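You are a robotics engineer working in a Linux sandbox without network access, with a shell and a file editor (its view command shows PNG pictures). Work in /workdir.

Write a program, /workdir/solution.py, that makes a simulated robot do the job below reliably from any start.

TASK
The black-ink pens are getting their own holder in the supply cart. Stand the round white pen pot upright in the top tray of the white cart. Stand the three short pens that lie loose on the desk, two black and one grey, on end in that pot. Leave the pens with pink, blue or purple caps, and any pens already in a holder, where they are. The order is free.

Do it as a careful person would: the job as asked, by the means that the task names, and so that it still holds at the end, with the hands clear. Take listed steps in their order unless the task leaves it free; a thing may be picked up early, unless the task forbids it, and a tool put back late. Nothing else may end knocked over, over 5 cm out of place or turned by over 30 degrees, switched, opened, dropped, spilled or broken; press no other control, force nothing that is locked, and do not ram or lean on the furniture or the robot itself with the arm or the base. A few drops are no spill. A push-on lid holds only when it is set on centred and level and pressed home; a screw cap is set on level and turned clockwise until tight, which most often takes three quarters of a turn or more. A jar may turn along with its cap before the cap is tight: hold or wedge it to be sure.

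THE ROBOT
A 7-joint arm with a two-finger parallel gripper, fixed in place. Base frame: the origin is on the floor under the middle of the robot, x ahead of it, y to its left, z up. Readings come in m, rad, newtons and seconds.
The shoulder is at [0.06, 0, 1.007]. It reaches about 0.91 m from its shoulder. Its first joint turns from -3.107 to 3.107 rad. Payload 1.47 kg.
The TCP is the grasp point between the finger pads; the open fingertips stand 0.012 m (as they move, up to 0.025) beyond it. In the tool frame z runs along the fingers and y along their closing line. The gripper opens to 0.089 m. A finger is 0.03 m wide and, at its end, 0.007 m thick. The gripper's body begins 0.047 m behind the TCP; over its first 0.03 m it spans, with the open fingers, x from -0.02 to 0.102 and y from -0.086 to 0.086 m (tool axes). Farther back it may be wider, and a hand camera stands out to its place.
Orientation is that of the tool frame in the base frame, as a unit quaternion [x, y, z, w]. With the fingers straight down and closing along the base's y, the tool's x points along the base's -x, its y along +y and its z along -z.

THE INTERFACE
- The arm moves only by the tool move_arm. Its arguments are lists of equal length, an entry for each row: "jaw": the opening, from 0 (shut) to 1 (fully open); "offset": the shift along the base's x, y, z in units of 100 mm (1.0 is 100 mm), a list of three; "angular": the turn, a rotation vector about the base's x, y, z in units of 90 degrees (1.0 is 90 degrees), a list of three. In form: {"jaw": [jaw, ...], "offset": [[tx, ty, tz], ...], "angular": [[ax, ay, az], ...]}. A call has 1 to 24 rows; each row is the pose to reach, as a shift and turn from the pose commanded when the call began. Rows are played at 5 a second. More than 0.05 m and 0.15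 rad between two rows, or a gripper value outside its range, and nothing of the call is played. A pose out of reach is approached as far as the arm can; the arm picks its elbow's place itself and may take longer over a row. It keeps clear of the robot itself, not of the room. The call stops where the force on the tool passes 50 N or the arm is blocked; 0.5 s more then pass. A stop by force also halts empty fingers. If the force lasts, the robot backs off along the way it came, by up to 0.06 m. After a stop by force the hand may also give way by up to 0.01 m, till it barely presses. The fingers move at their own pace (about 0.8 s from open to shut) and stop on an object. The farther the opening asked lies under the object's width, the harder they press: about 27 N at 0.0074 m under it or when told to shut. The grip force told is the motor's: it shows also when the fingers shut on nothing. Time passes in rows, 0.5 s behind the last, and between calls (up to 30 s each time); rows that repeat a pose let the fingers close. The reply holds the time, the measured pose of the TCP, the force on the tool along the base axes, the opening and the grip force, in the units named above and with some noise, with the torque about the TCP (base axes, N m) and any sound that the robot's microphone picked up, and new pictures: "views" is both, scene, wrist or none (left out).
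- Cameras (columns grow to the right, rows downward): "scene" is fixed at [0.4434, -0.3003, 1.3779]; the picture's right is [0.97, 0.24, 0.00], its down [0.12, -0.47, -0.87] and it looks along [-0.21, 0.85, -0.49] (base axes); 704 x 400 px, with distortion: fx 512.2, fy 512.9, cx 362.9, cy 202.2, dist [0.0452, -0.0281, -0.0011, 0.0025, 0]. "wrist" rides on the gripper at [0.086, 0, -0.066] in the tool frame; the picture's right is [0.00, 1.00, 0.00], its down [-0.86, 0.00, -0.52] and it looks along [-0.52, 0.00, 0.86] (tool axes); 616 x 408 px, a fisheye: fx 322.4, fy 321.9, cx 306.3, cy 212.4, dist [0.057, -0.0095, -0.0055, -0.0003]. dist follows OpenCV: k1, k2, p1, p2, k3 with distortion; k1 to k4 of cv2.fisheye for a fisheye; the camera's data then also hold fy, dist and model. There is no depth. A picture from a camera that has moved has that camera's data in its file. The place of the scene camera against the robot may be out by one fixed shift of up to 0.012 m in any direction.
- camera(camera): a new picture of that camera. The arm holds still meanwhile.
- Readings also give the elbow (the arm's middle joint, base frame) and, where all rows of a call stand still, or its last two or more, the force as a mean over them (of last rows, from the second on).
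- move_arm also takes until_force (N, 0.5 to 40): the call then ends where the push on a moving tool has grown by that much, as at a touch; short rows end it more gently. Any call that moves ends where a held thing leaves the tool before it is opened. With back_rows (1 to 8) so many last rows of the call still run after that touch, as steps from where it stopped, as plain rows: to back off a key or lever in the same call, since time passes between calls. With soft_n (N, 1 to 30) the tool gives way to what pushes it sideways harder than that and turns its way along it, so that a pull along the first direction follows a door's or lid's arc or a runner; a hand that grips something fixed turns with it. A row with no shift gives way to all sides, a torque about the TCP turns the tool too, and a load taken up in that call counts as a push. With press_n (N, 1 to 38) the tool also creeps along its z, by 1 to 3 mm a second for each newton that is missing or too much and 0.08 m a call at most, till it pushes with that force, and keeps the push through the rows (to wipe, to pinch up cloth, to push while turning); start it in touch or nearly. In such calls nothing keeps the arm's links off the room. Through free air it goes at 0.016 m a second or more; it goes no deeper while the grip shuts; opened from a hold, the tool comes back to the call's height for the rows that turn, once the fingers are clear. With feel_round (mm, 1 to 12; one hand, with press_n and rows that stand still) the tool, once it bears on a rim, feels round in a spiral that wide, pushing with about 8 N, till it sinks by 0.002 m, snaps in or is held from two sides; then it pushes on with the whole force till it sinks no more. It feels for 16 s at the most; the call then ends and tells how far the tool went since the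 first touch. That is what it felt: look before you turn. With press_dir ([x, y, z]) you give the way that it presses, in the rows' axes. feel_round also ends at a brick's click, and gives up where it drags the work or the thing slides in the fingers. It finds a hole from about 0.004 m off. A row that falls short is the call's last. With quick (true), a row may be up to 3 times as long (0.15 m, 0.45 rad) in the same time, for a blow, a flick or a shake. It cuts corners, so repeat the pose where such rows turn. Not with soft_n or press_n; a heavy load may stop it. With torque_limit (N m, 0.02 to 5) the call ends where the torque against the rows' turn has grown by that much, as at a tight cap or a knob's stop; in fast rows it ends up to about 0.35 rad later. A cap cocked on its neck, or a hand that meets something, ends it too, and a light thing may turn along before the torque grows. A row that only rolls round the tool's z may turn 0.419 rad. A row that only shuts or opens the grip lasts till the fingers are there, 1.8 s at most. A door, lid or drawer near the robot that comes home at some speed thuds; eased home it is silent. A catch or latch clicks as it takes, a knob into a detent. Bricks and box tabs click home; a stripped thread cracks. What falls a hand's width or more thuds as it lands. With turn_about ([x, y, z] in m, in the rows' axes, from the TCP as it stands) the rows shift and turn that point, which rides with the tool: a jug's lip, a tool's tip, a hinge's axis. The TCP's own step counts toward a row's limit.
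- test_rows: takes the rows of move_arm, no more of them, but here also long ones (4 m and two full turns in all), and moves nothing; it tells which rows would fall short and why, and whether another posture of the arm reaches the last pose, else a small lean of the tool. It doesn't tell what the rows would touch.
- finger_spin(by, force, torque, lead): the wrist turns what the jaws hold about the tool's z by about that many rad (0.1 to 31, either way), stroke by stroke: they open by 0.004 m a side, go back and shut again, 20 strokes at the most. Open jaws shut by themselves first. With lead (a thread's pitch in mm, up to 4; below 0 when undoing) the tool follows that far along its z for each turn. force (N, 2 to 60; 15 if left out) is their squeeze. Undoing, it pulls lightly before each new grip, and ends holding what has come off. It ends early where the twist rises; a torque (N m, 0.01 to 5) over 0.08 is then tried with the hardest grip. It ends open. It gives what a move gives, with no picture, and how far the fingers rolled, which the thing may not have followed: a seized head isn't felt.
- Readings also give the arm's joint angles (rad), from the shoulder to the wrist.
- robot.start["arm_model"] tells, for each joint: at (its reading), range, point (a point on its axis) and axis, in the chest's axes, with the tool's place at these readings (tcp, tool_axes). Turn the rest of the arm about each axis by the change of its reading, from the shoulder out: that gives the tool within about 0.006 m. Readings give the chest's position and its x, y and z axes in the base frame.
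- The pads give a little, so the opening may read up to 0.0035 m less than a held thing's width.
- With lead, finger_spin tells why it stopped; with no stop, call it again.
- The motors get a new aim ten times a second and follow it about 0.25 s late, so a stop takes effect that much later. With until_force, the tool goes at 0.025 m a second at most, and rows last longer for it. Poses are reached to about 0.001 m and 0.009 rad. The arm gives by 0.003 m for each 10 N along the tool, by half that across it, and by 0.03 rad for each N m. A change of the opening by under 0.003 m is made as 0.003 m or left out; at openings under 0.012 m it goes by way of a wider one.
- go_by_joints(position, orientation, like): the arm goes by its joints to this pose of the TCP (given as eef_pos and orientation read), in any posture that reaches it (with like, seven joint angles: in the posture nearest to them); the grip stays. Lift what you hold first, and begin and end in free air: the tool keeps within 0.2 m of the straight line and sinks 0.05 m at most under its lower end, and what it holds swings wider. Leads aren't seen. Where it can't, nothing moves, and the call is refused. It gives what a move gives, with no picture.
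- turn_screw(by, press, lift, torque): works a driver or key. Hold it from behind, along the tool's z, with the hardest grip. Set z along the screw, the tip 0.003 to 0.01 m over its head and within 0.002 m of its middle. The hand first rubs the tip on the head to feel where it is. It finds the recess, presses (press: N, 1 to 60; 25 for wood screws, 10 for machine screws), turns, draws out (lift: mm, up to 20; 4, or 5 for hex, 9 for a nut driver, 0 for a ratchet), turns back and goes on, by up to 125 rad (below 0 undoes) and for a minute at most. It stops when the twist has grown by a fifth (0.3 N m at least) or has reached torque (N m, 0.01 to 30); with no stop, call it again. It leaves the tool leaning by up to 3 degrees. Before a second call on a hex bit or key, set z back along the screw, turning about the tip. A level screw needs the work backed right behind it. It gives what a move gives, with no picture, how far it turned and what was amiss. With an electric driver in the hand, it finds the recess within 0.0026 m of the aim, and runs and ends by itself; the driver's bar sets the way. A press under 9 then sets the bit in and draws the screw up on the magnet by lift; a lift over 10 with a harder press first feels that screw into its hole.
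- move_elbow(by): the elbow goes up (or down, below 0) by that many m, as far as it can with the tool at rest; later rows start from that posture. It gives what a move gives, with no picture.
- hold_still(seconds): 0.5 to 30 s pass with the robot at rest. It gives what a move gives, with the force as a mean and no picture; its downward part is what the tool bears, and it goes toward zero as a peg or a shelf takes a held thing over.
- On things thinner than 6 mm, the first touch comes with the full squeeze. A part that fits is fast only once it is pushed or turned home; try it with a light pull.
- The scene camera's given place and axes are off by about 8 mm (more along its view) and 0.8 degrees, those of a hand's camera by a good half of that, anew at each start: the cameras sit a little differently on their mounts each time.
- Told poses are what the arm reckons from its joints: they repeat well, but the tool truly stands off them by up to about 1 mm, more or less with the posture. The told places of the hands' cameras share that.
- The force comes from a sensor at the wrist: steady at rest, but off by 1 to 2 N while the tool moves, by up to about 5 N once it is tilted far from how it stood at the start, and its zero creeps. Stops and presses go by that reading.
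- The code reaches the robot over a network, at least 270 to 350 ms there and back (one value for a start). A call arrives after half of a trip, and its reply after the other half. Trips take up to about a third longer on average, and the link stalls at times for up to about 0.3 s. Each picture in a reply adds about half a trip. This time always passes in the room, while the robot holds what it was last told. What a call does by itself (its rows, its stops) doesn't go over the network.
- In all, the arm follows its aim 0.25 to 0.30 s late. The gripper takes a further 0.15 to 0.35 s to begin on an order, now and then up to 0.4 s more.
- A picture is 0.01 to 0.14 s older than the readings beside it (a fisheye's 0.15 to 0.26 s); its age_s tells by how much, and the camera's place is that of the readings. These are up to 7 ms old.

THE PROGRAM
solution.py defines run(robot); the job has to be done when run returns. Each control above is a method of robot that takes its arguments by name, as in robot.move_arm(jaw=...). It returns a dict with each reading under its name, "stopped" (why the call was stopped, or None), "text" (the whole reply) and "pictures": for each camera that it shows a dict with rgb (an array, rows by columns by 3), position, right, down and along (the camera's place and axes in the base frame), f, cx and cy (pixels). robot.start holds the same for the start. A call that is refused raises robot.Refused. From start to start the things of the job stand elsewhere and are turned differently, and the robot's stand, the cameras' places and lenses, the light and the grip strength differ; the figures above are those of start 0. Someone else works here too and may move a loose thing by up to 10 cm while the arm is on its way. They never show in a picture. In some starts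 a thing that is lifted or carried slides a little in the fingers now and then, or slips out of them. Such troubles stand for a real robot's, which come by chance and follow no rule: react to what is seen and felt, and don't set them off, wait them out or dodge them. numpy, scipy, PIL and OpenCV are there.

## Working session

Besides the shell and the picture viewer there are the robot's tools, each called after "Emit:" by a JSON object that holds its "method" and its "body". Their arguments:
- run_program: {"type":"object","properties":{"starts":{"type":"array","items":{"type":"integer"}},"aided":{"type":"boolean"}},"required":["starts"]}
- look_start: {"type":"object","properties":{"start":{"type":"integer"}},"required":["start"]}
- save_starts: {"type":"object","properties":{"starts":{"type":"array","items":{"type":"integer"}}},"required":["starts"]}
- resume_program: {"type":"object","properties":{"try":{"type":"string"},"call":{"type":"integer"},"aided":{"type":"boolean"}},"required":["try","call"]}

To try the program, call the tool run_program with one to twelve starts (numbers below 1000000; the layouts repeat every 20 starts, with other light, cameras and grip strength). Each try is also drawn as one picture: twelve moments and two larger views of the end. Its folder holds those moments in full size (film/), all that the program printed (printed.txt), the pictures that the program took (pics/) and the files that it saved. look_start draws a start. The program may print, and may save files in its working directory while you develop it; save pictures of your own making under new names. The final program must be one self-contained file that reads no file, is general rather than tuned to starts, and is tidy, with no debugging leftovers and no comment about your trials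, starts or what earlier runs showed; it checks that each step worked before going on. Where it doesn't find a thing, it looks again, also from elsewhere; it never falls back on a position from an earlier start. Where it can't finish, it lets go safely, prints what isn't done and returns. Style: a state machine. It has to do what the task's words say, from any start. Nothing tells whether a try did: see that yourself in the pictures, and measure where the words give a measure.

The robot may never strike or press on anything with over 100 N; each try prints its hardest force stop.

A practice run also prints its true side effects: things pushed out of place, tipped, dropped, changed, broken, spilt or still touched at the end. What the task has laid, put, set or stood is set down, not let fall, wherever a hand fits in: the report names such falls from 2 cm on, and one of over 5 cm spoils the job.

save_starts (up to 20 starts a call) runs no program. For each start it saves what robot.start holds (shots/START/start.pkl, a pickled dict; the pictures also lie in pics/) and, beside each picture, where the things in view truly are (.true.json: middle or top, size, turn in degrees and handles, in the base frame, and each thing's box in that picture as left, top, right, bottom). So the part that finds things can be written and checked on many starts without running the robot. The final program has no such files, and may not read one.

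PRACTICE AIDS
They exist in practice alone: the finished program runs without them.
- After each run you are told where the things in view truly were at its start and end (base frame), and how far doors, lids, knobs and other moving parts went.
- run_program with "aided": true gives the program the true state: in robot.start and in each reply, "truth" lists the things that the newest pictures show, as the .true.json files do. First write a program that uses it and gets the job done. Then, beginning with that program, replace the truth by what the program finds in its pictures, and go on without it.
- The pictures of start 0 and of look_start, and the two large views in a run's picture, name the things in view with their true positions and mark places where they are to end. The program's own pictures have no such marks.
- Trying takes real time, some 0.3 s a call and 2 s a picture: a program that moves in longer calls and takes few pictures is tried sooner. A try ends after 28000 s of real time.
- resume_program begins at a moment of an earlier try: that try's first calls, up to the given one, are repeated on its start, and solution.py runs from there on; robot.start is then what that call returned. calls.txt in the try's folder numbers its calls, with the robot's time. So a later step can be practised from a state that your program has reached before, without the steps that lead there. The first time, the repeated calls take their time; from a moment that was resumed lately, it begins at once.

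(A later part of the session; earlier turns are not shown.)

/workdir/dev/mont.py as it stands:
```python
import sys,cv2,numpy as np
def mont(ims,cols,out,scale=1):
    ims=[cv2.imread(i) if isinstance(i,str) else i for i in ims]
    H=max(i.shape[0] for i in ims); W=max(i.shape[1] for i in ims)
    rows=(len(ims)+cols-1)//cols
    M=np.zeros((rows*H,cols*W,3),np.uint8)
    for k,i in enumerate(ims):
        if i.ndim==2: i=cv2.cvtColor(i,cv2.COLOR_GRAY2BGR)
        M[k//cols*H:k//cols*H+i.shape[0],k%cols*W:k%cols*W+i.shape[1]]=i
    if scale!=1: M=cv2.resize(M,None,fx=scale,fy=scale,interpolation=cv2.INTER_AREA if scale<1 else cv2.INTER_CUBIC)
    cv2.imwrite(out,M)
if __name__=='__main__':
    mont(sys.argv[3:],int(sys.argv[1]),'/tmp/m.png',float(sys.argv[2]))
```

Emit:
{"method": "run_program", "body": {"starts": [502,504,505,506,507,509,510,512,516,520,523,534]}}

```text
start 502: the program ran to its end; ended at 297 s after 110 calls; force stops 0; side effects: none; picture: runs/036_start502/film.png
truly, at the start (base frame, m): pen pot middle [0.691, 0.177, 0.809], turned -133.0 degrees; cart top tray top [0.424, 0.495, 0.692], turned -45.0 degrees; drawing pen middle [0.574, 0.009, 0.766], turned -45.0 degrees; drawing pen middle [0.652, -0.027, 0.766], turned -45.0 degrees; fineliner middle [0.7, -0.078, 0.765], turned -45.0 degrees; brush pen cap middle [0.545, 0.364, 0.855], turned -30.0 degrees; brush pen cap middle [0.535, 0.374, 0.855], turned -95.0 degrees; brush pen cap middle [0.524, 0.384, 0.855], turned -40.0 degrees; brush pen cap middle [0.566, 0.364, 0.855], turned 35.0 degrees; brush pen cap middle [0.514, 0.395, 0.855], turned -95.0 degrees; brush pen cap middle [0.555, 0.374, 0.855], turned -68.0 degrees; brush pen cap middle [0.545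, 0.384, 0.855], turned 40.0 degrees; brush pen cap middle [0.5, 0.409, 0.855], turned -40.0 degrees; brush pen cap middle [0.576, 0.374, 0.855], turned -174.0 degrees; brush pen cap middle [0.49, 0.419, 0.855], turned -80.0 degrees; brush pen cap middle [0.524, 0.405, 0.855], turned -115.0 degrees
truly, at the end (base frame, m): pen pot middle [0.371, 0.54, 0.741], turned -89.0 degrees; cart top tray top [0.424, 0.495, 0.692], turned -45.0 degrees; drawing pen middle [0.392, 0.544, 0.768], turned 89.0 degrees; drawing pen middle [0.382, 0.535, 0.763], turned 80.0 degrees; fineliner middle [0.385, 0.52, 0.767], turned 57.0 degrees; brush pen cap middle [0.469, 0.461, 0.855], turned -103.0 degrees; brush pen cap middle [0.479, 0.471, 0.855], turned -102.0 degrees; brush pen cap middle [0.489, 0.481, 0.855], turned -129.0 degrees; brush pen cap middle [0.469, 0.44, 0.855], turned -120.0 degrees; brush pen cap middle [0.483, 0.454, 0.855], turned -27.0 degrees; brush pen cap middle [0.493, 0.464, 0.855], turned -45.0 degrees; brush pen cap middle [0.503, 0.495, 0.855], turned -149.0 degrees; brush pen cap middle [0.479, 0.429, 0.855], turned -150.0 degrees; brush pen cap middle [0.503, 0.474, 0.855], turned -170.0 degrees; brush pen cap middle [0.513, 0.505, 0.855], turned -170.0 degrees; brush pen cap middle [0.5, 0.45, 0.855], turned -82.0 degrees
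The pot stands in the top tray with the three pens in it.

start 504: the program ran to its end; ended at 289 s after 111 calls; force stops 0; side effects: none; picture: runs/036_start504/film.png
truly, at the start (base frame, m): pen pot middle [0.582, 0.576, 0.809], turned 20.0 degrees; cart top tray top [0.05, 0.55, 0.692], turned 0.0 degrees; drawing pen middle [0.5, 0.312, 0.766], turned 0.0 degrees; drawing pen middle [0.58, 0.342, 0.766], turned 0.0 degrees; fineliner middle [0.65, 0.339, 0.765], turned 0.0 degrees; drawing pen cap middle [0.5, 0.368, 0.766], turned 0.0 degrees
truly, at the end (base frame, m): pen pot middle [-0.016, 0.552, 0.741], turned 72.0 degrees; drawing pen middle [-0.007, 0.566, 0.764], turned 144.0 degrees; drawing pen middle [0.001, 0.557, 0.767], turned 116.0 degrees; fineliner middle [0.005, 0.544, 0.766], turned 92.0 degrees; brush pen cap middle [0.106, 0.557, 0.855], turned -58.0 degrees; brush pen cap middle [0.106, 0.572, 0.855], turned -57.0 degrees; brush pen cap middle [0.106, 0.586, 0.855], turned -84.0 degrees; brush pen cap middle [0.106, 0.605, 0.855], turned -104.0 degrees; brush pen cap middle [0.121, 0.543, 0.855], turned -75.0 degrees; brush pen cap middle [0.121, 0.562, 0.855], turned 18.0 degrees; brush pen cap middle [0.121, 0.576, 0.855], turned 0.0 degrees; brush pen cap middle [0.106, 0.62, 0.855], turned -125.0 degrees; brush pen cap middle [0.121, 0.591, 0.855], turned -125.0 degrees; brush pen cap middle [0.106, 0.634, 0.855], turned -96.0 degrees; brush pen cap middle [0.121, 0.605, 0.855], turned 84.0 degrees; brush pen cap middle [0.136, 0.543, 0.855], turned -105.0 degrees
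The pot stands in the top tray with the three pens in it.

start 505: the program ran to its end; ended at 293 s after 111 calls; force stops 0; side effects: none; picture: runs/036_start505/film.png
truly, at the start (base frame, m): pen pot middle [0.588, 0.635, 0.809], turned -178.0 degrees; cart top tray top [0.05, 0.65, 0.692], turned 0.0 degrees; drawing pen middle [0.5, 0.412, 0.766], turned 0.0 degrees; drawing pen middle [0.58, 0.442, 0.766], turned 0.0 degrees; fineliner middle [0.65, 0.439, 0.765], turned 0.0 degrees
truly, at the end (base frame, m): pen pot middle [-0.015, 0.647, 0.741], turned -131.0 degrees; drawing pen middle [-0.004, 0.652, 0.763], turned 123.0 degrees; drawing pen middle [-0.003, 0.665, 0.768], turned 122.0 degrees; fineliner middle [0.005, 0.642, 0.765], turned 97.0 degrees; brush pen cap middle [0.106, 0.657, 0.855], turned -58.0 degrees; brush pen cap middle [0.106, 0.672, 0.855], turned -57.0 degrees; brush pen cap middle [0.121, 0.643, 0.855], turned -75.0 degrees; brush pen cap middle [0.106, 0.686, 0.855], turned -84.0 degrees; brush pen cap middle [0.121, 0.662, 0.855], turned 18.0 degrees; brush pen cap middle [0.121, 0.676, 0.855], turned 0.0 degrees; brush pen cap middle [0.136, 0.643, 0.855], turned -105.0 degrees; brush pen cap middle [0.106, 0.705, 0.855], turned -104.0 degrees; brush pen cap middle [0.121, 0.691, 0.855], turned -125.0 degrees; brush pen cap middle [0.141, 0.657, 0.855], turned -9.0 degrees; brush pen cap middle [0.136, 0.672, 0.855], turned -37.0 degrees; brush pen cap middle [0.106, 0.72, 0.855], turned -125.0 degrees
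The pot stands in the top tray with the three pens in it.

start 506: the program ran to its end; ended at 322 s after 125 calls; force stops 0; side effects: none; picture: runs/036_start506/film.png
truly, at the start (base frame, m): pen pot middle [0.558, 0.646, 0.809], turned -113.0 degrees; cart top tray top [0.0, 0.6, 0.692], turned 0.0 degrees; drawing pen middle [0.45, 0.362, 0.766], turned 0.0 degrees; drawing pen middle [0.53, 0.392, 0.766], turned 0.0 degrees; fineliner middle [0.6, 0.389, 0.765], turned 0.0 degrees; drawing pen cap middle [0.45, 0.418, 0.766], turned 0.0 degrees; drawing pen cap middle [0.53, 0.448, 0.766], turned 0.0 degrees
truly, at the end (base frame, m): pen pot middle [-0.076, 0.598, 0.741], turned -65.0 degrees; drawing pen middle [-0.064, 0.599, 0.763], turned 130.0 degrees; drawing pen middle [-0.067, 0.61, 0.764], turned 156.0 degrees; fineliner middle [-0.055, 0.589, 0.767], turned 98.0 degrees; brush pen cap middle [0.056, 0.607, 0.855], turned -58.0 degrees; brush pen cap middle [0.056, 0.622, 0.855], turned -57.0 degrees; brush pen cap middle [0.056, 0.636, 0.855], turned -84.0 degrees; brush pen cap middle [0.071, 0.593, 0.855], turned -75.0 degrees; brush pen cap middle [0.071, 0.612, 0.855], turned 18.0 degrees; brush pen cap middle [0.056, 0.655, 0.855], turned -104.0 degrees; brush pen cap middle [0.071, 0.626, 0.855], turned 0.0 degrees; brush pen cap middle [0.056, 0.67, 0.855], turned -125.0 degrees; brush pen cap middle [0.071, 0.641, 0.855], turned -125.0 degrees; brush pen cap middle [0.086, 0.593, 0.855], turned -105.0 degrees; brush pen cap middle [0.071, 0.655, 0.855], turned 84.0 degrees; brush pen cap middle [0.056, 0.684, 0.855], turned -96.0 degrees
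The pot slid in the fingers; taking it anew.
The pot stands in the top tray with the three pens in it.

start 507: the program ran to its end; ended at 285 s after 110 calls; force stops 0; side effects: none; picture: runs/036_start507/film.png
truly, at the start (base frame, m): pen pot middle [0.448, 0.66, 0.809], turned 68.0 degrees; cart top tray top [0.0, 0.65, 0.692], turned 0.0 degrees; drawing pen middle [0.45, 0.412, 0.766], turned 0.0 degrees; drawing pen middle [0.53, 0.442, 0.766], turned 0.0 degrees; fineliner middle [0.6, 0.439, 0.765], turned 0.0 degrees; brush pen cap middle [0.178, 0.643, 0.855], turned 15.0 degrees; brush pen cap middle [0.164, 0.643, 0.855], turned -50.0 degrees; brush pen cap middle [0.149, 0.643, 0.855], turned 5.0 degrees; brush pen cap middle [0.135, 0.643, 0.855], turned -50.0 degrees; brush pen cap middle [0.115, 0.643, 0.855], turned 5.0 degrees; brush pen cap middle [0.193, 0.657, 0.855], turned 80.0 degrees; brush pen cap middle [0.178, 0.657, 0.855], turned -23.0 degrees; brush pen cap middle [0.164, 0.657, 0.855], turned 85.0 degrees; brush pen cap middle [0.1, 0.643, 0.855], turned -35.0 degrees; brush pen cap middle [0.135, 0.657, 0.855], turned -70.0 degrees; brush pen cap middle [0.086, 0.643, 0.855], turned -105.0 degrees
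truly, at the end (base frame, m): pen pot middle [-0.058, 0.584, 0.741], turned 101.0 degrees; cart top tray top [0.0, 0.65, 0.692], turned 0.0 degrees; drawing pen middle [-0.051, 0.598, 0.764], turned 174.0 degrees; drawing pen middle [-0.046, 0.588, 0.763], turned 125.0 degrees; fineliner middle [-0.043, 0.577, 0.762], turned 92.0 degrees; brush pen cap middle [0.056, 0.657, 0.855], turned -58.0 degrees; brush pen cap middle [0.071, 0.643, 0.855], turned -75.0 degrees; brush pen cap middle [0.056, 0.672, 0.855], turned -57.0 degrees; brush pen cap middle [0.071, 0.662, 0.855], turned 18.0 degrees; brush pen cap middle [0.056, 0.686, 0.855], turned -84.0 degrees; brush pen cap middle [0.086, 0.643, 0.855], turned -105.0 degrees; brush pen cap middle [0.071, 0.676, 0.855], turned 0.0 degrees; brush pen cap middle [0.056, 0.705, 0.855], turned -104.0 degrees; brush pen cap middle [0.091, 0.657, 0.855], turned -9.0 degrees; brush pen cap middle [0.071, 0.691, 0.855], turned -125.0 degrees; brush pen cap middle [0.086, 0.672, 0.855], turned -37.0 degrees
CARRY_POT: stopped in row 21: the held thing left the tool; the commanded pose is now the measured one
The pot stands in the top tray with the three pens in it.

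start 509: the program ran to its end; ended at 295 s after 111 calls; force stops 0; side effects: none; picture: runs/036_start509/film.png
truly, at the start (base frame, m): pen pot middle [0.57, 0.526, 0.809], turned 66.0 degrees; cart top tray top [0.0, 0.55, 0.692], turned 0.0 degrees; drawing pen middle [0.45, 0.312, 0.766], turned 0.0 degrees; drawing pen middle [0.53, 0.342, 0.766], turned 0.0 degrees; fineliner middle [0.6, 0.339, 0.765], turned 0.0 degrees
truly, at the end (base frame, m): pen pot middle [-0.07, 0.548, 0.741], turned 123.0 degrees; cart top tray top [0.0, 0.55, 0.692], turned 0.0 degrees; drawing pen middle [-0.058, 0.552, 0.763], turned 123.0 degrees; drawing pen middle [-0.057, 0.565, 0.767], turned 127.0 degrees; fineliner middle [-0.049, 0.541, 0.765], turned 100.0 degrees; brush pen cap middle [0.056, 0.557, 0.855], turned -58.0 degrees; brush pen cap middle [0.056, 0.572, 0.855], turned -57.0 degrees; brush pen cap middle [0.056, 0.586, 0.855], turned -84.0 degrees; brush pen cap middle [0.071, 0.543, 0.855], turned -75.0 degrees; brush pen cap middle [0.056, 0.605, 0.855], turned -104.0 degrees; brush pen cap middle [0.071, 0.562, 0.855], turned 18.0 degrees; brush pen cap middle [0.071, 0.576, 0.855], turned 0.0 degrees; brush pen cap middle [0.056, 0.62, 0.855], turned -125.0 degrees; brush pen cap middle [0.071, 0.591, 0.855], turned -125.0 degrees; brush pen cap middle [0.071, 0.605, 0.855], turned 84.0 degrees; brush pen cap middle [0.056, 0.634, 0.855], turned -96.0 degrees
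The pot stands in the top tray with the three pens in it.

start 510: the program ran to its end; ended at 290 s after 110 calls; force stops 0; side effects: none; picture: runs/036_start510/film.png
truly, at the start (base frame, m): pen pot middle [0.399, 0.628, 0.809], turned 166.0 degrees; cart top tray top [0.0, 0.65, 0.692], turned 0.0 degrees; drawing pen middle [0.45, 0.412, 0.766], turned 0.0 degrees; drawing pen middle [0.53, 0.442, 0.766], turned 0.0 degrees; fineliner middle [0.6, 0.439, 0.765], turned 0.0 degrees; brush pen cap middle [0.086, 0.643, 0.855], turned -105.0 degrees; brush pen cap middle [0.071, 0.643, 0.855], turned -75.0 degrees; brush pen cap middle [0.1, 0.643, 0.855], turned -35.0 degrees; brush pen cap middle [0.115, 0.643, 0.855], turned 5.0 degrees; brush pen cap middle [0.135, 0.643, 0.855], turned -50.0 degrees; brush pen cap middle [0.149, 0.643, 0.855], turned 5.0 degrees; brush pen cap middle [0.164, 0.643, 0.855], turned -50.0 degrees; brush pen cap middle [0.091, 0.657, 0.855], turned -9.0 degrees; brush pen cap middle [0.056, 0.657, 0.855], turned -58.0 degrees; brush pen cap middle [0.105, 0.657, 0.855], turned -160.0 degrees; brush pen cap middle [0.12, 0.657, 0.855], turned -46.0 degrees
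truly, at the end (base frame, m): pen pot middle [-0.071, 0.648, 0.741], turned -155.0 degrees; cart top tray top [0.0, 0.65, 0.692], turned 0.0 degrees; drawing pen middle [-0.061, 0.667, 0.768], turned 131.0 degrees; drawing pen middle [-0.06, 0.653, 0.763], turned 125.0 degrees; fineliner middle [-0.057, 0.643, 0.762], turned 76.0 degrees; brush pen cap middle [0.056, 0.657, 0.855], turned -58.0 degrees; brush pen cap middle [0.071, 0.643, 0.855], turned -75.0 degrees; brush pen cap middle [0.056, 0.672, 0.855], turned -57.0 degrees; brush pen cap middle [0.071, 0.662, 0.855], turned 18.0 degrees; brush pen cap middle [0.056, 0.686, 0.855], turned -84.0 degrees; brush pen cap middle [0.086, 0.643, 0.855], turned -105.0 degrees; brush pen cap middle [0.071, 0.676, 0.855], turned 0.0 degrees; brush pen cap middle [0.056, 0.705, 0.855], turned -104.0 degrees; brush pen cap middle [0.071, 0.691, 0.855], turned -125.0 degrees; brush pen cap middle [0.091, 0.657, 0.855], turned -9.0 degrees; brush pen cap middle [0.086, 0.672, 0.855], turned -37.0 degrees
The pot stands in the top tray with the three pens in it.

start 512: the program ran to its end; ended at 304 s after 112 calls; force stops 0; side effects: none; picture: runs/036_start512/film.png
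truly, at the start (base frame, m): pen pot middle [0.481, 0.608, 0.809], turned -34.0 degrees; cart top tray top [0.05, 0.65, 0.692], turned 0.0 degrees; drawing pen middle [0.5, 0.412, 0.766], turned 0.0 degrees; drawing pen middle [0.58, 0.442, 0.766], turned 0.0 degrees; fineliner middle [0.65, 0.439, 0.765], turned 0.0 degrees; brush pen cap middle [0.199, 0.643, 0.855], turned 5.0 degrees; brush pen cap middle [0.214, 0.643, 0.855], turned -50.0 degrees; brush pen cap middle [0.185, 0.643, 0.855], turned -50.0 degrees; brush pen cap middle [0.228, 0.643, 0.855], turned 15.0 degrees; brush pen cap middle [0.165, 0.643, 0.855], turned 5.0 degrees; brush pen cap middle [0.15, 0.643, 0.855], turned -35.0 degrees; brush pen cap middle [0.136, 0.643, 0.855], turned -105.0 degrees; brush pen cap middle [0.121, 0.643, 0.855], turned -75.0 degrees; brush pen cap middle [0.214, 0.657, 0.855], turned 85.0 degrees; brush pen cap middle [0.185, 0.657, 0.855], turned -70.0 degrees; brush pen cap middle [0.228, 0.657, 0.855], turned -23.0 degrees
truly, at the end (base frame, m): pen pot middle [-0.022, 0.643, 0.741], turned 17.0 degrees; drawing pen middle [-0.01, 0.644, 0.763], turned 135.0 degrees; drawing pen middle [-0.012, 0.655, 0.764], turned 140.0 degrees; fineliner middle [-0.001, 0.634, 0.766], turned 92.0 degrees; brush pen cap middle [0.106, 0.657, 0.855], turned -58.0 degrees; brush pen cap middle [0.106, 0.672, 0.855], turned -57.0 degrees; brush pen cap middle [0.121, 0.643, 0.855], turned -75.0 degrees; brush pen cap middle [0.106, 0.686, 0.855], turned -84.0 degrees; brush pen cap middle [0.121, 0.662, 0.855], turned 18.0 degrees; brush pen cap middle [0.121, 0.676, 0.855], turned 0.0 degrees; brush pen cap middle [0.136, 0.643, 0.855], turned -105.0 degrees;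 brush pen cap middle [0.106, 0.705, 0.855], turned -104.0 degrees; brush pen cap middle [0.121, 0.691, 0.855], turned -125.0 degrees; brush pen cap middle [0.141, 0.657, 0.855], turned -9.0 degrees; brush pen cap middle [0.136, 0.672, 0.855], turned -37.0 degrees; brush pen cap middle [0.106, 0.72, 0.855], turned -125.0 degrees
The pot stands in the top tray with the three pens in it.

start 516: the program ran to its end; ended at 291 s after 110 calls; force stops 0; side effects: none; picture: runs/036_start516/film.png
truly, at the start (base frame, m): pen pot middle [0.4, 0.6, 0.809], turned -15.0 degrees; cart top tray top [0.0, 0.65, 0.692], turned 0.0 degrees; drawing pen middle [0.45, 0.412, 0.766], turned 0.0 degrees; drawing pen middle [0.53, 0.442, 0.766], turned 0.0 degrees; fineliner middle [0.6, 0.439, 0.765], turned 0.0 degrees; brush pen cap middle [0.178, 0.643, 0.855], turned 15.0 degrees; brush pen cap middle [0.164, 0.643, 0.855], turned -50.0 degrees; brush pen cap middle [0.149, 0.643, 0.855], turned 5.0 degrees; brush pen cap middle [0.193, 0.657, 0.855], turned 80.0 degrees; brush pen cap middle [0.178, 0.657, 0.855], turned -23.0 degrees; brush pen cap middle [0.135, 0.643, 0.855], turned -50.0 degrees; brush pen cap middle [0.164, 0.657, 0.855], turned 85.0 degrees; brush pen cap middle [0.115, 0.643, 0.855], turned 5.0 degrees; brush pen cap middle [0.193, 0.672, 0.855], turned -129.0 degrees; brush pen cap middle [0.149, 0.662, 0.855], turned -72.0 degrees; brush pen cap middle [0.135, 0.657, 0.855], turned -70.0 degrees
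truly, at the end (base frame, m): pen pot middle [-0.071, 0.644, 0.741], turned 26.0 degrees; drawing pen middle [-0.061, 0.663, 0.768], turned 129.0 degrees; drawing pen middle [-0.061, 0.649, 0.763], turned 123.0 degrees; fineliner middle [-0.057, 0.639, 0.762], turned 75.0 degrees; brush pen cap middle [0.056, 0.657, 0.855], turned -58.0 degrees; brush pen cap middle [0.071, 0.643, 0.855], turned -75.0 degrees; brush pen cap middle [0.056, 0.672, 0.855], turned -57.0 degrees; brush pen cap middle [0.071, 0.662, 0.855], turned 18.0 degrees; brush pen cap middle [0.056, 0.686, 0.855], turned -84.0 degrees; brush pen cap middle [0.086, 0.643, 0.855], turned -105.0 degrees; brush pen cap middle [0.071, 0.676, 0.855], turned 0.0 degrees; brush pen cap middle [0.056, 0.705, 0.855], turned -104.0 degrees; brush pen cap middle [0.071, 0.691, 0.855], turned -125.0 degrees; brush pen cap middle [0.091, 0.657, 0.855], turned -9.0 degrees; brush pen cap middle [0.086, 0.672, 0.855], turned -37.0 degrees; brush pen cap middle [0.1, 0.643, 0.855], turned -35.0 degrees
The pot stands in the top tray with the three pens in it.

start 520: the program ran to its end; ended at 296 s after 112 calls; force stops 0; side effects: none; picture: runs/036_start520/film.png
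truly, at the start (base frame, m): pen pot middle [0.491, 0.637, 0.809], turned -87.0 degrees; cart top tray top [0.0, 0.6, 0.692], turned 0.0 degrees; drawing pen middle [0.45, 0.362, 0.766], turned 0.0 degrees; drawing pen middle [0.53, 0.392, 0.766], turned 0.0 degrees; fineliner middle [0.6, 0.389, 0.765], turned 0.0 degrees; drawing pen cap middle [0.45, 0.418, 0.766], turned 0.0 degrees; drawing pen cap middle [0.53, 0.448, 0.766], turned 0.0 degrees; brush pen cap middle [0.178, 0.593, 0.855], turned 15.0 degrees; brush pen cap middle [0.193, 0.607, 0.855], turned 80.0 degrees; brush pen cap middle [0.164, 0.593, 0.855], turned -50.0 degrees; brush pen cap middle [0.178, 0.607, 0.855], turned -23.0 degrees; fineliner cap middle [0.6, 0.443, 0.766], turned 0.0 degrees; brush pen cap middle [0.149, 0.593, 0.855], turned 5.0 degrees; brush pen cap middle [0.193, 0.622, 0.855], turned -129.0 degrees; brush pen cap middle [0.164, 0.607, 0.855], turned 85.0 degrees; brush pen cap middle [0.135, 0.593, 0.855], turned -50.0 degrees
truly, at the end (base frame, m): pen pot middle [-0.068, 0.6, 0.741], turned -49.0 degrees; drawing pen middle [-0.057, 0.619, 0.768], turned 132.0 degrees; drawing pen middle [-0.058, 0.606, 0.763], turned 128.0 degrees; fineliner middle [-0.054, 0.595, 0.762], turned 78.0 degrees; brush pen cap middle [0.056, 0.607, 0.855], turned -58.0 degrees; brush pen cap middle [0.056, 0.622, 0.855], turned -57.0 degrees; brush pen cap middle [0.056, 0.636, 0.855], turned -84.0 degrees; brush pen cap middle [0.071, 0.593, 0.855], turned -75.0 degrees; brush pen cap middle [0.071, 0.612, 0.855], turned 18.0 degrees; brush pen cap middle [0.056, 0.655, 0.855], turned -104.0 degrees; brush pen cap middle [0.071, 0.626, 0.855], turned 0.0 degrees; brush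 pen cap middle [0.056, 0.67, 0.855], turned -125.0 degrees; brush pen cap middle [0.071, 0.641, 0.855], turned -125.0 degrees; brush pen cap middle [0.086, 0.593, 0.855], turned -105.0 degrees; brush pen cap middle [0.071, 0.655, 0.855], turned 84.0 degrees; brush pen cap middle [0.056, 0.684, 0.855], turned -96.0 degrees
The pot stands in the top tray with the three pens in it.

start 523: the program ran to its end; ended at 320 s after 125 calls; force stops 0; side effects: none; picture: runs/036_start523/film.png
truly, at the start (base frame, m): pen pot middle [0.786, 0.083, 0.809], turned -180.0 degrees; cart top tray top [0.389, 0.46, 0.692], turned -45.0 degrees; drawing pen middle [0.539, -0.027, 0.766], turned -45.0 degrees; drawing pen middle [0.617, -0.062, 0.766], turned -45.0 degrees; fineliner middle [0.664, -0.113, 0.765], turned -45.0 degrees; brush pen cap middle [0.51, 0.328, 0.855], turned -30.0 degrees; brush pen cap middle [0.499, 0.339, 0.855], turned -95.0 degrees; brush pen cap middle [0.531, 0.328, 0.855], turned 35.0 degrees; brush pen cap middle [0.52, 0.339, 0.855], turned -68.0 degrees; brush pen cap middle [0.489, 0.349, 0.855], turned -40.0 degrees; brush pen cap middle [0.51, 0.349, 0.855], turned 40.0 degrees; brush pen cap middle [0.479, 0.359, 0.855], turned -95.0 degrees; brush pen cap middle [0.541, 0.338, 0.855], turned -174.0 degrees; brush pen cap middle [0.503, 0.363, 0.855], turned -117.0 degrees; brush pen cap middle [0.52, 0.359, 0.855], turned -40.0 degrees; brush pen cap middle [0.534, 0.352, 0.855], turned 155.0 degrees
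truly, at the end (base frame, m): pen pot middle [0.339, 0.506, 0.741], turned -120.0 degrees; cart top tray top [0.389, 0.46, 0.692], turned -45.0 degrees; drawing pen middle [0.355, 0.511, 0.765], turned 93.0 degrees; drawing pen middle [0.353, 0.487, 0.769], turned 80.0 degrees; fineliner middle [0.349, 0.502, 0.761], turned 52.0 degrees; brush pen cap middle [0.434, 0.425, 0.855], turned -103.0 degrees; brush pen cap middle [0.444, 0.435, 0.855], turned -102.0 degrees; brush pen cap middle [0.454, 0.446, 0.855], turned -129.0 degrees; brush pen cap middle [0.434, 0.404, 0.855], turned -120.0 degrees; brush pen cap middle [0.468, 0.459, 0.855], turned -149.0 degrees; brush pen cap middle [0.447, 0.418, 0.855], turned -27.0 degrees; brush pen cap middle [0.458, 0.428, 0.855], turned -45.0 degrees; brush pen cap middle [0.478, 0.469, 0.855], turned -170.0 degrees; brush pen cap middle [0.468, 0.439, 0.855], turned -170.0 degrees; brush pen cap middle [0.478, 0.449, 0.855], turned 39.0 degrees; brush pen cap middle [0.488, 0.48, 0.855], turned -141.0 degrees
CARRY_POT: stopped in row 7: the held thing left the tool; the commanded pose is now the measured one
The pot stands in the top tray with the three pens in it.

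start 534: the program ran to its end; ended at 297 s after 113 calls; force stops 0; side effects: none; picture: runs/036_start534/film.png
truly, at the start (base frame, m): pen pot middle [0.785, 0.074, 0.809], turned 135.0 degrees; cart top tray top [0.353, 0.424, 0.692], turned -45.0 degrees; drawing pen middle [0.503, -0.062, 0.766], turned -45.0 degrees; drawing pen middle [0.581, -0.097, 0.766], turned -45.0 degrees; fineliner middle [0.629, -0.149, 0.765], turned -45.0 degrees
truly, at the end (base frame, m): pen pot middle [0.309, 0.475, 0.741], turned -169.0 degrees; cart top tray top [0.353, 0.424, 0.692], turned -45.0 degrees; drawing pen middle [0.321, 0.472, 0.763], turned 86.0 degrees; drawing pen middle [0.324, 0.483, 0.764], turned 98.0 degrees; fineliner middle [0.322, 0.459, 0.765], turned 62.0 degrees; brush pen cap middle [0.398, 0.39, 0.855], turned -103.0 degrees; brush pen cap middle [0.408, 0.4, 0.855], turned -102.0 degrees; brush pen cap middle [0.419, 0.41, 0.855], turned -129.0 degrees; brush pen cap middle [0.432, 0.424, 0.855], turned -149.0 degrees; brush pen cap middle [0.398, 0.369, 0.855], turned -120.0 degrees; brush pen cap middle [0.412, 0.383, 0.855], turned -27.0 degrees; brush pen cap middle [0.422, 0.393, 0.855], turned -45.0 degrees; brush pen cap middle [0.442, 0.434, 0.855], turned -170.0 degrees; brush pen cap middle [0.432, 0.403, 0.855], turned -170.0 degrees; brush pen cap middle [0.453, 0.444, 0.855], turned -141.0 degrees; brush pen cap middle [0.443, 0.413, 0.855], turned 39.0 degrees
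The pot stands in the top tray with the three pens in it.
```

View /workdir/runs/036_start507/film.png

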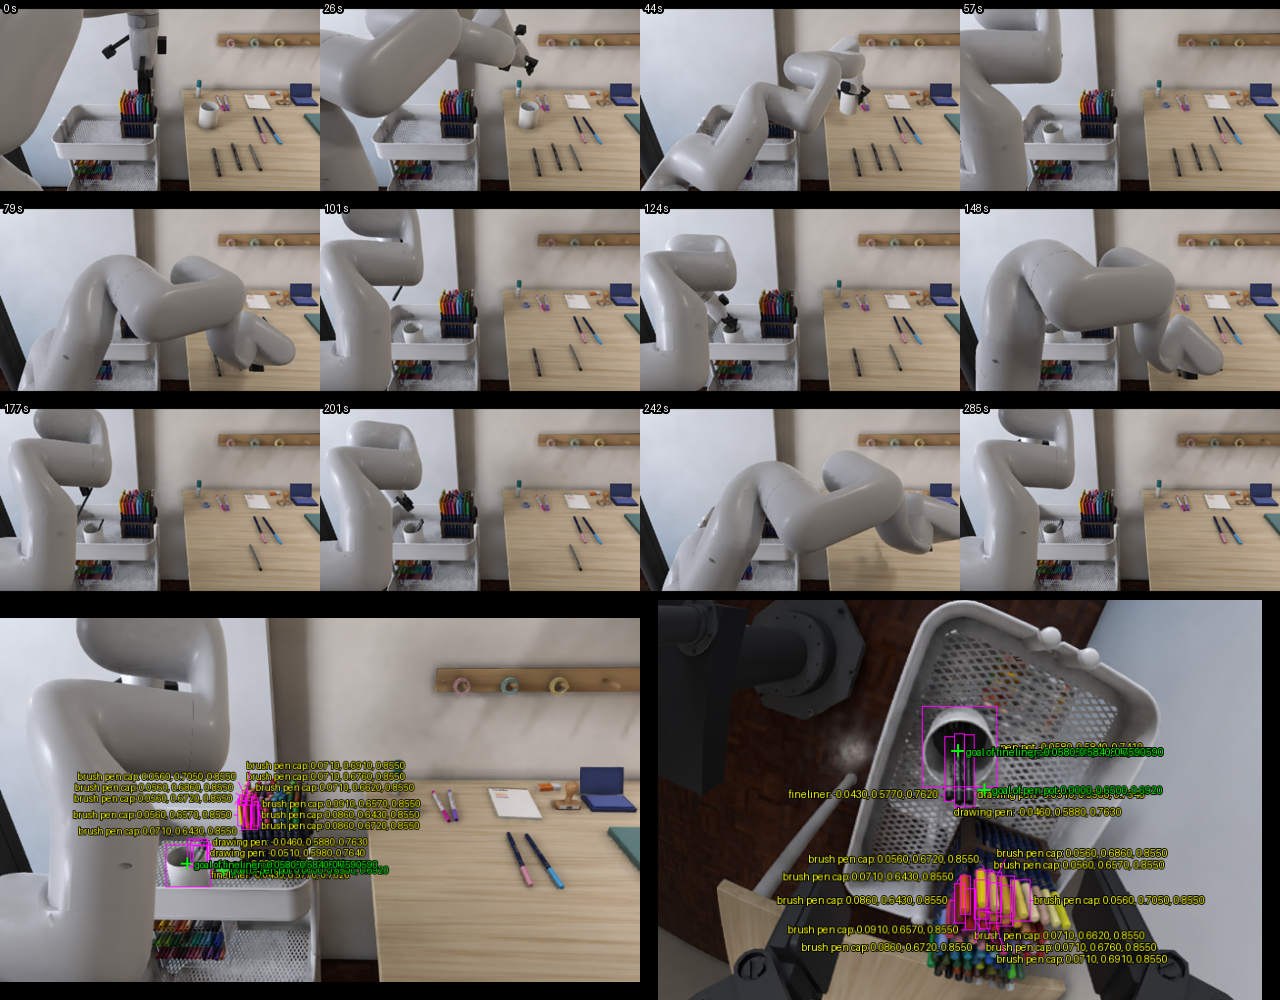

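```bash
cd /workdir/runs && for s in 507 523; do echo $s; cat 036_start$s/printed.txt; sed -n 14,34p 036_start$s/calls.txt | cut -c1-170; done; cmp 036_start507/solution.py ../solution.py && echo same; python - <<'E'
import sys,glob,cv2
sys.path.insert(0,'/workdir/dev')
from mont import mont
ims=[]
for d in sorted(glob.glob('/workdir/runs/036_*')):
    im=cv2.imread(sorted(glob.glob(d+'/pics/*wrist.png'))[-1]); cv2.putText(im,d[-3:],(5,25),0,0.9,(0,255,0),2); ims.append(im)
mont(ims,4,'/tmp/m.png',0.6)
E
```

```text
507
CARRY_POT: stopped in row 21: the held thing left the tool; the commanded pose is now the measured one
The pot stands in the top tray with the three pens in it.
14 38.6 s move_arm
15 40.5 s move_arm
16 43.1 s move_arm
17 44.3 s move_arm
18 49.5 s move_arm
19 50.8 s move_arm
20 52.9 s move_arm
21 54.5 s move_arm
22 56.6 s move_arm
23 58.1 s move_arm
24 59.9 s go_by_joints
25 61.0 s move_arm
26 62.8 s move_arm
27 65.0 s go_by_joints
28 66.1 s move_arm
29 72.6 s go_by_joints
30 74.3 s move_arm
31 75.3 s move_arm
32 79.2 s move_arm
33 80.9 s move_arm
34 82.6 s move_arm
523
CARRY_POT: stopped in row 7: the held thing left the tool; the commanded pose is now the measured one
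The pot stands in the top tray with the three pens in it.
14 38.8 s move_arm
15 41.4 s move_arm
16 43.9 s move_arm
17 45.0 s move_arm
18 47.4 s move_arm
19 48.5 s move_arm
20 50.6 s move_arm
21 52.0 s move_arm
22 54.1 s move_arm
23 55.6 s move_arm
24 57.5 s go_by_joints
25 58.6 s move_arm
26 62.2 s move_arm
27 63.3 s move_arm
28 65.5 s move_arm
29 70.0 s move_arm
30 71.9 s move_arm
31 74.3 s move_arm
32 75.3 s move_arm
33 80.8 s move_arm
34 82.9 s move_arm
same
```

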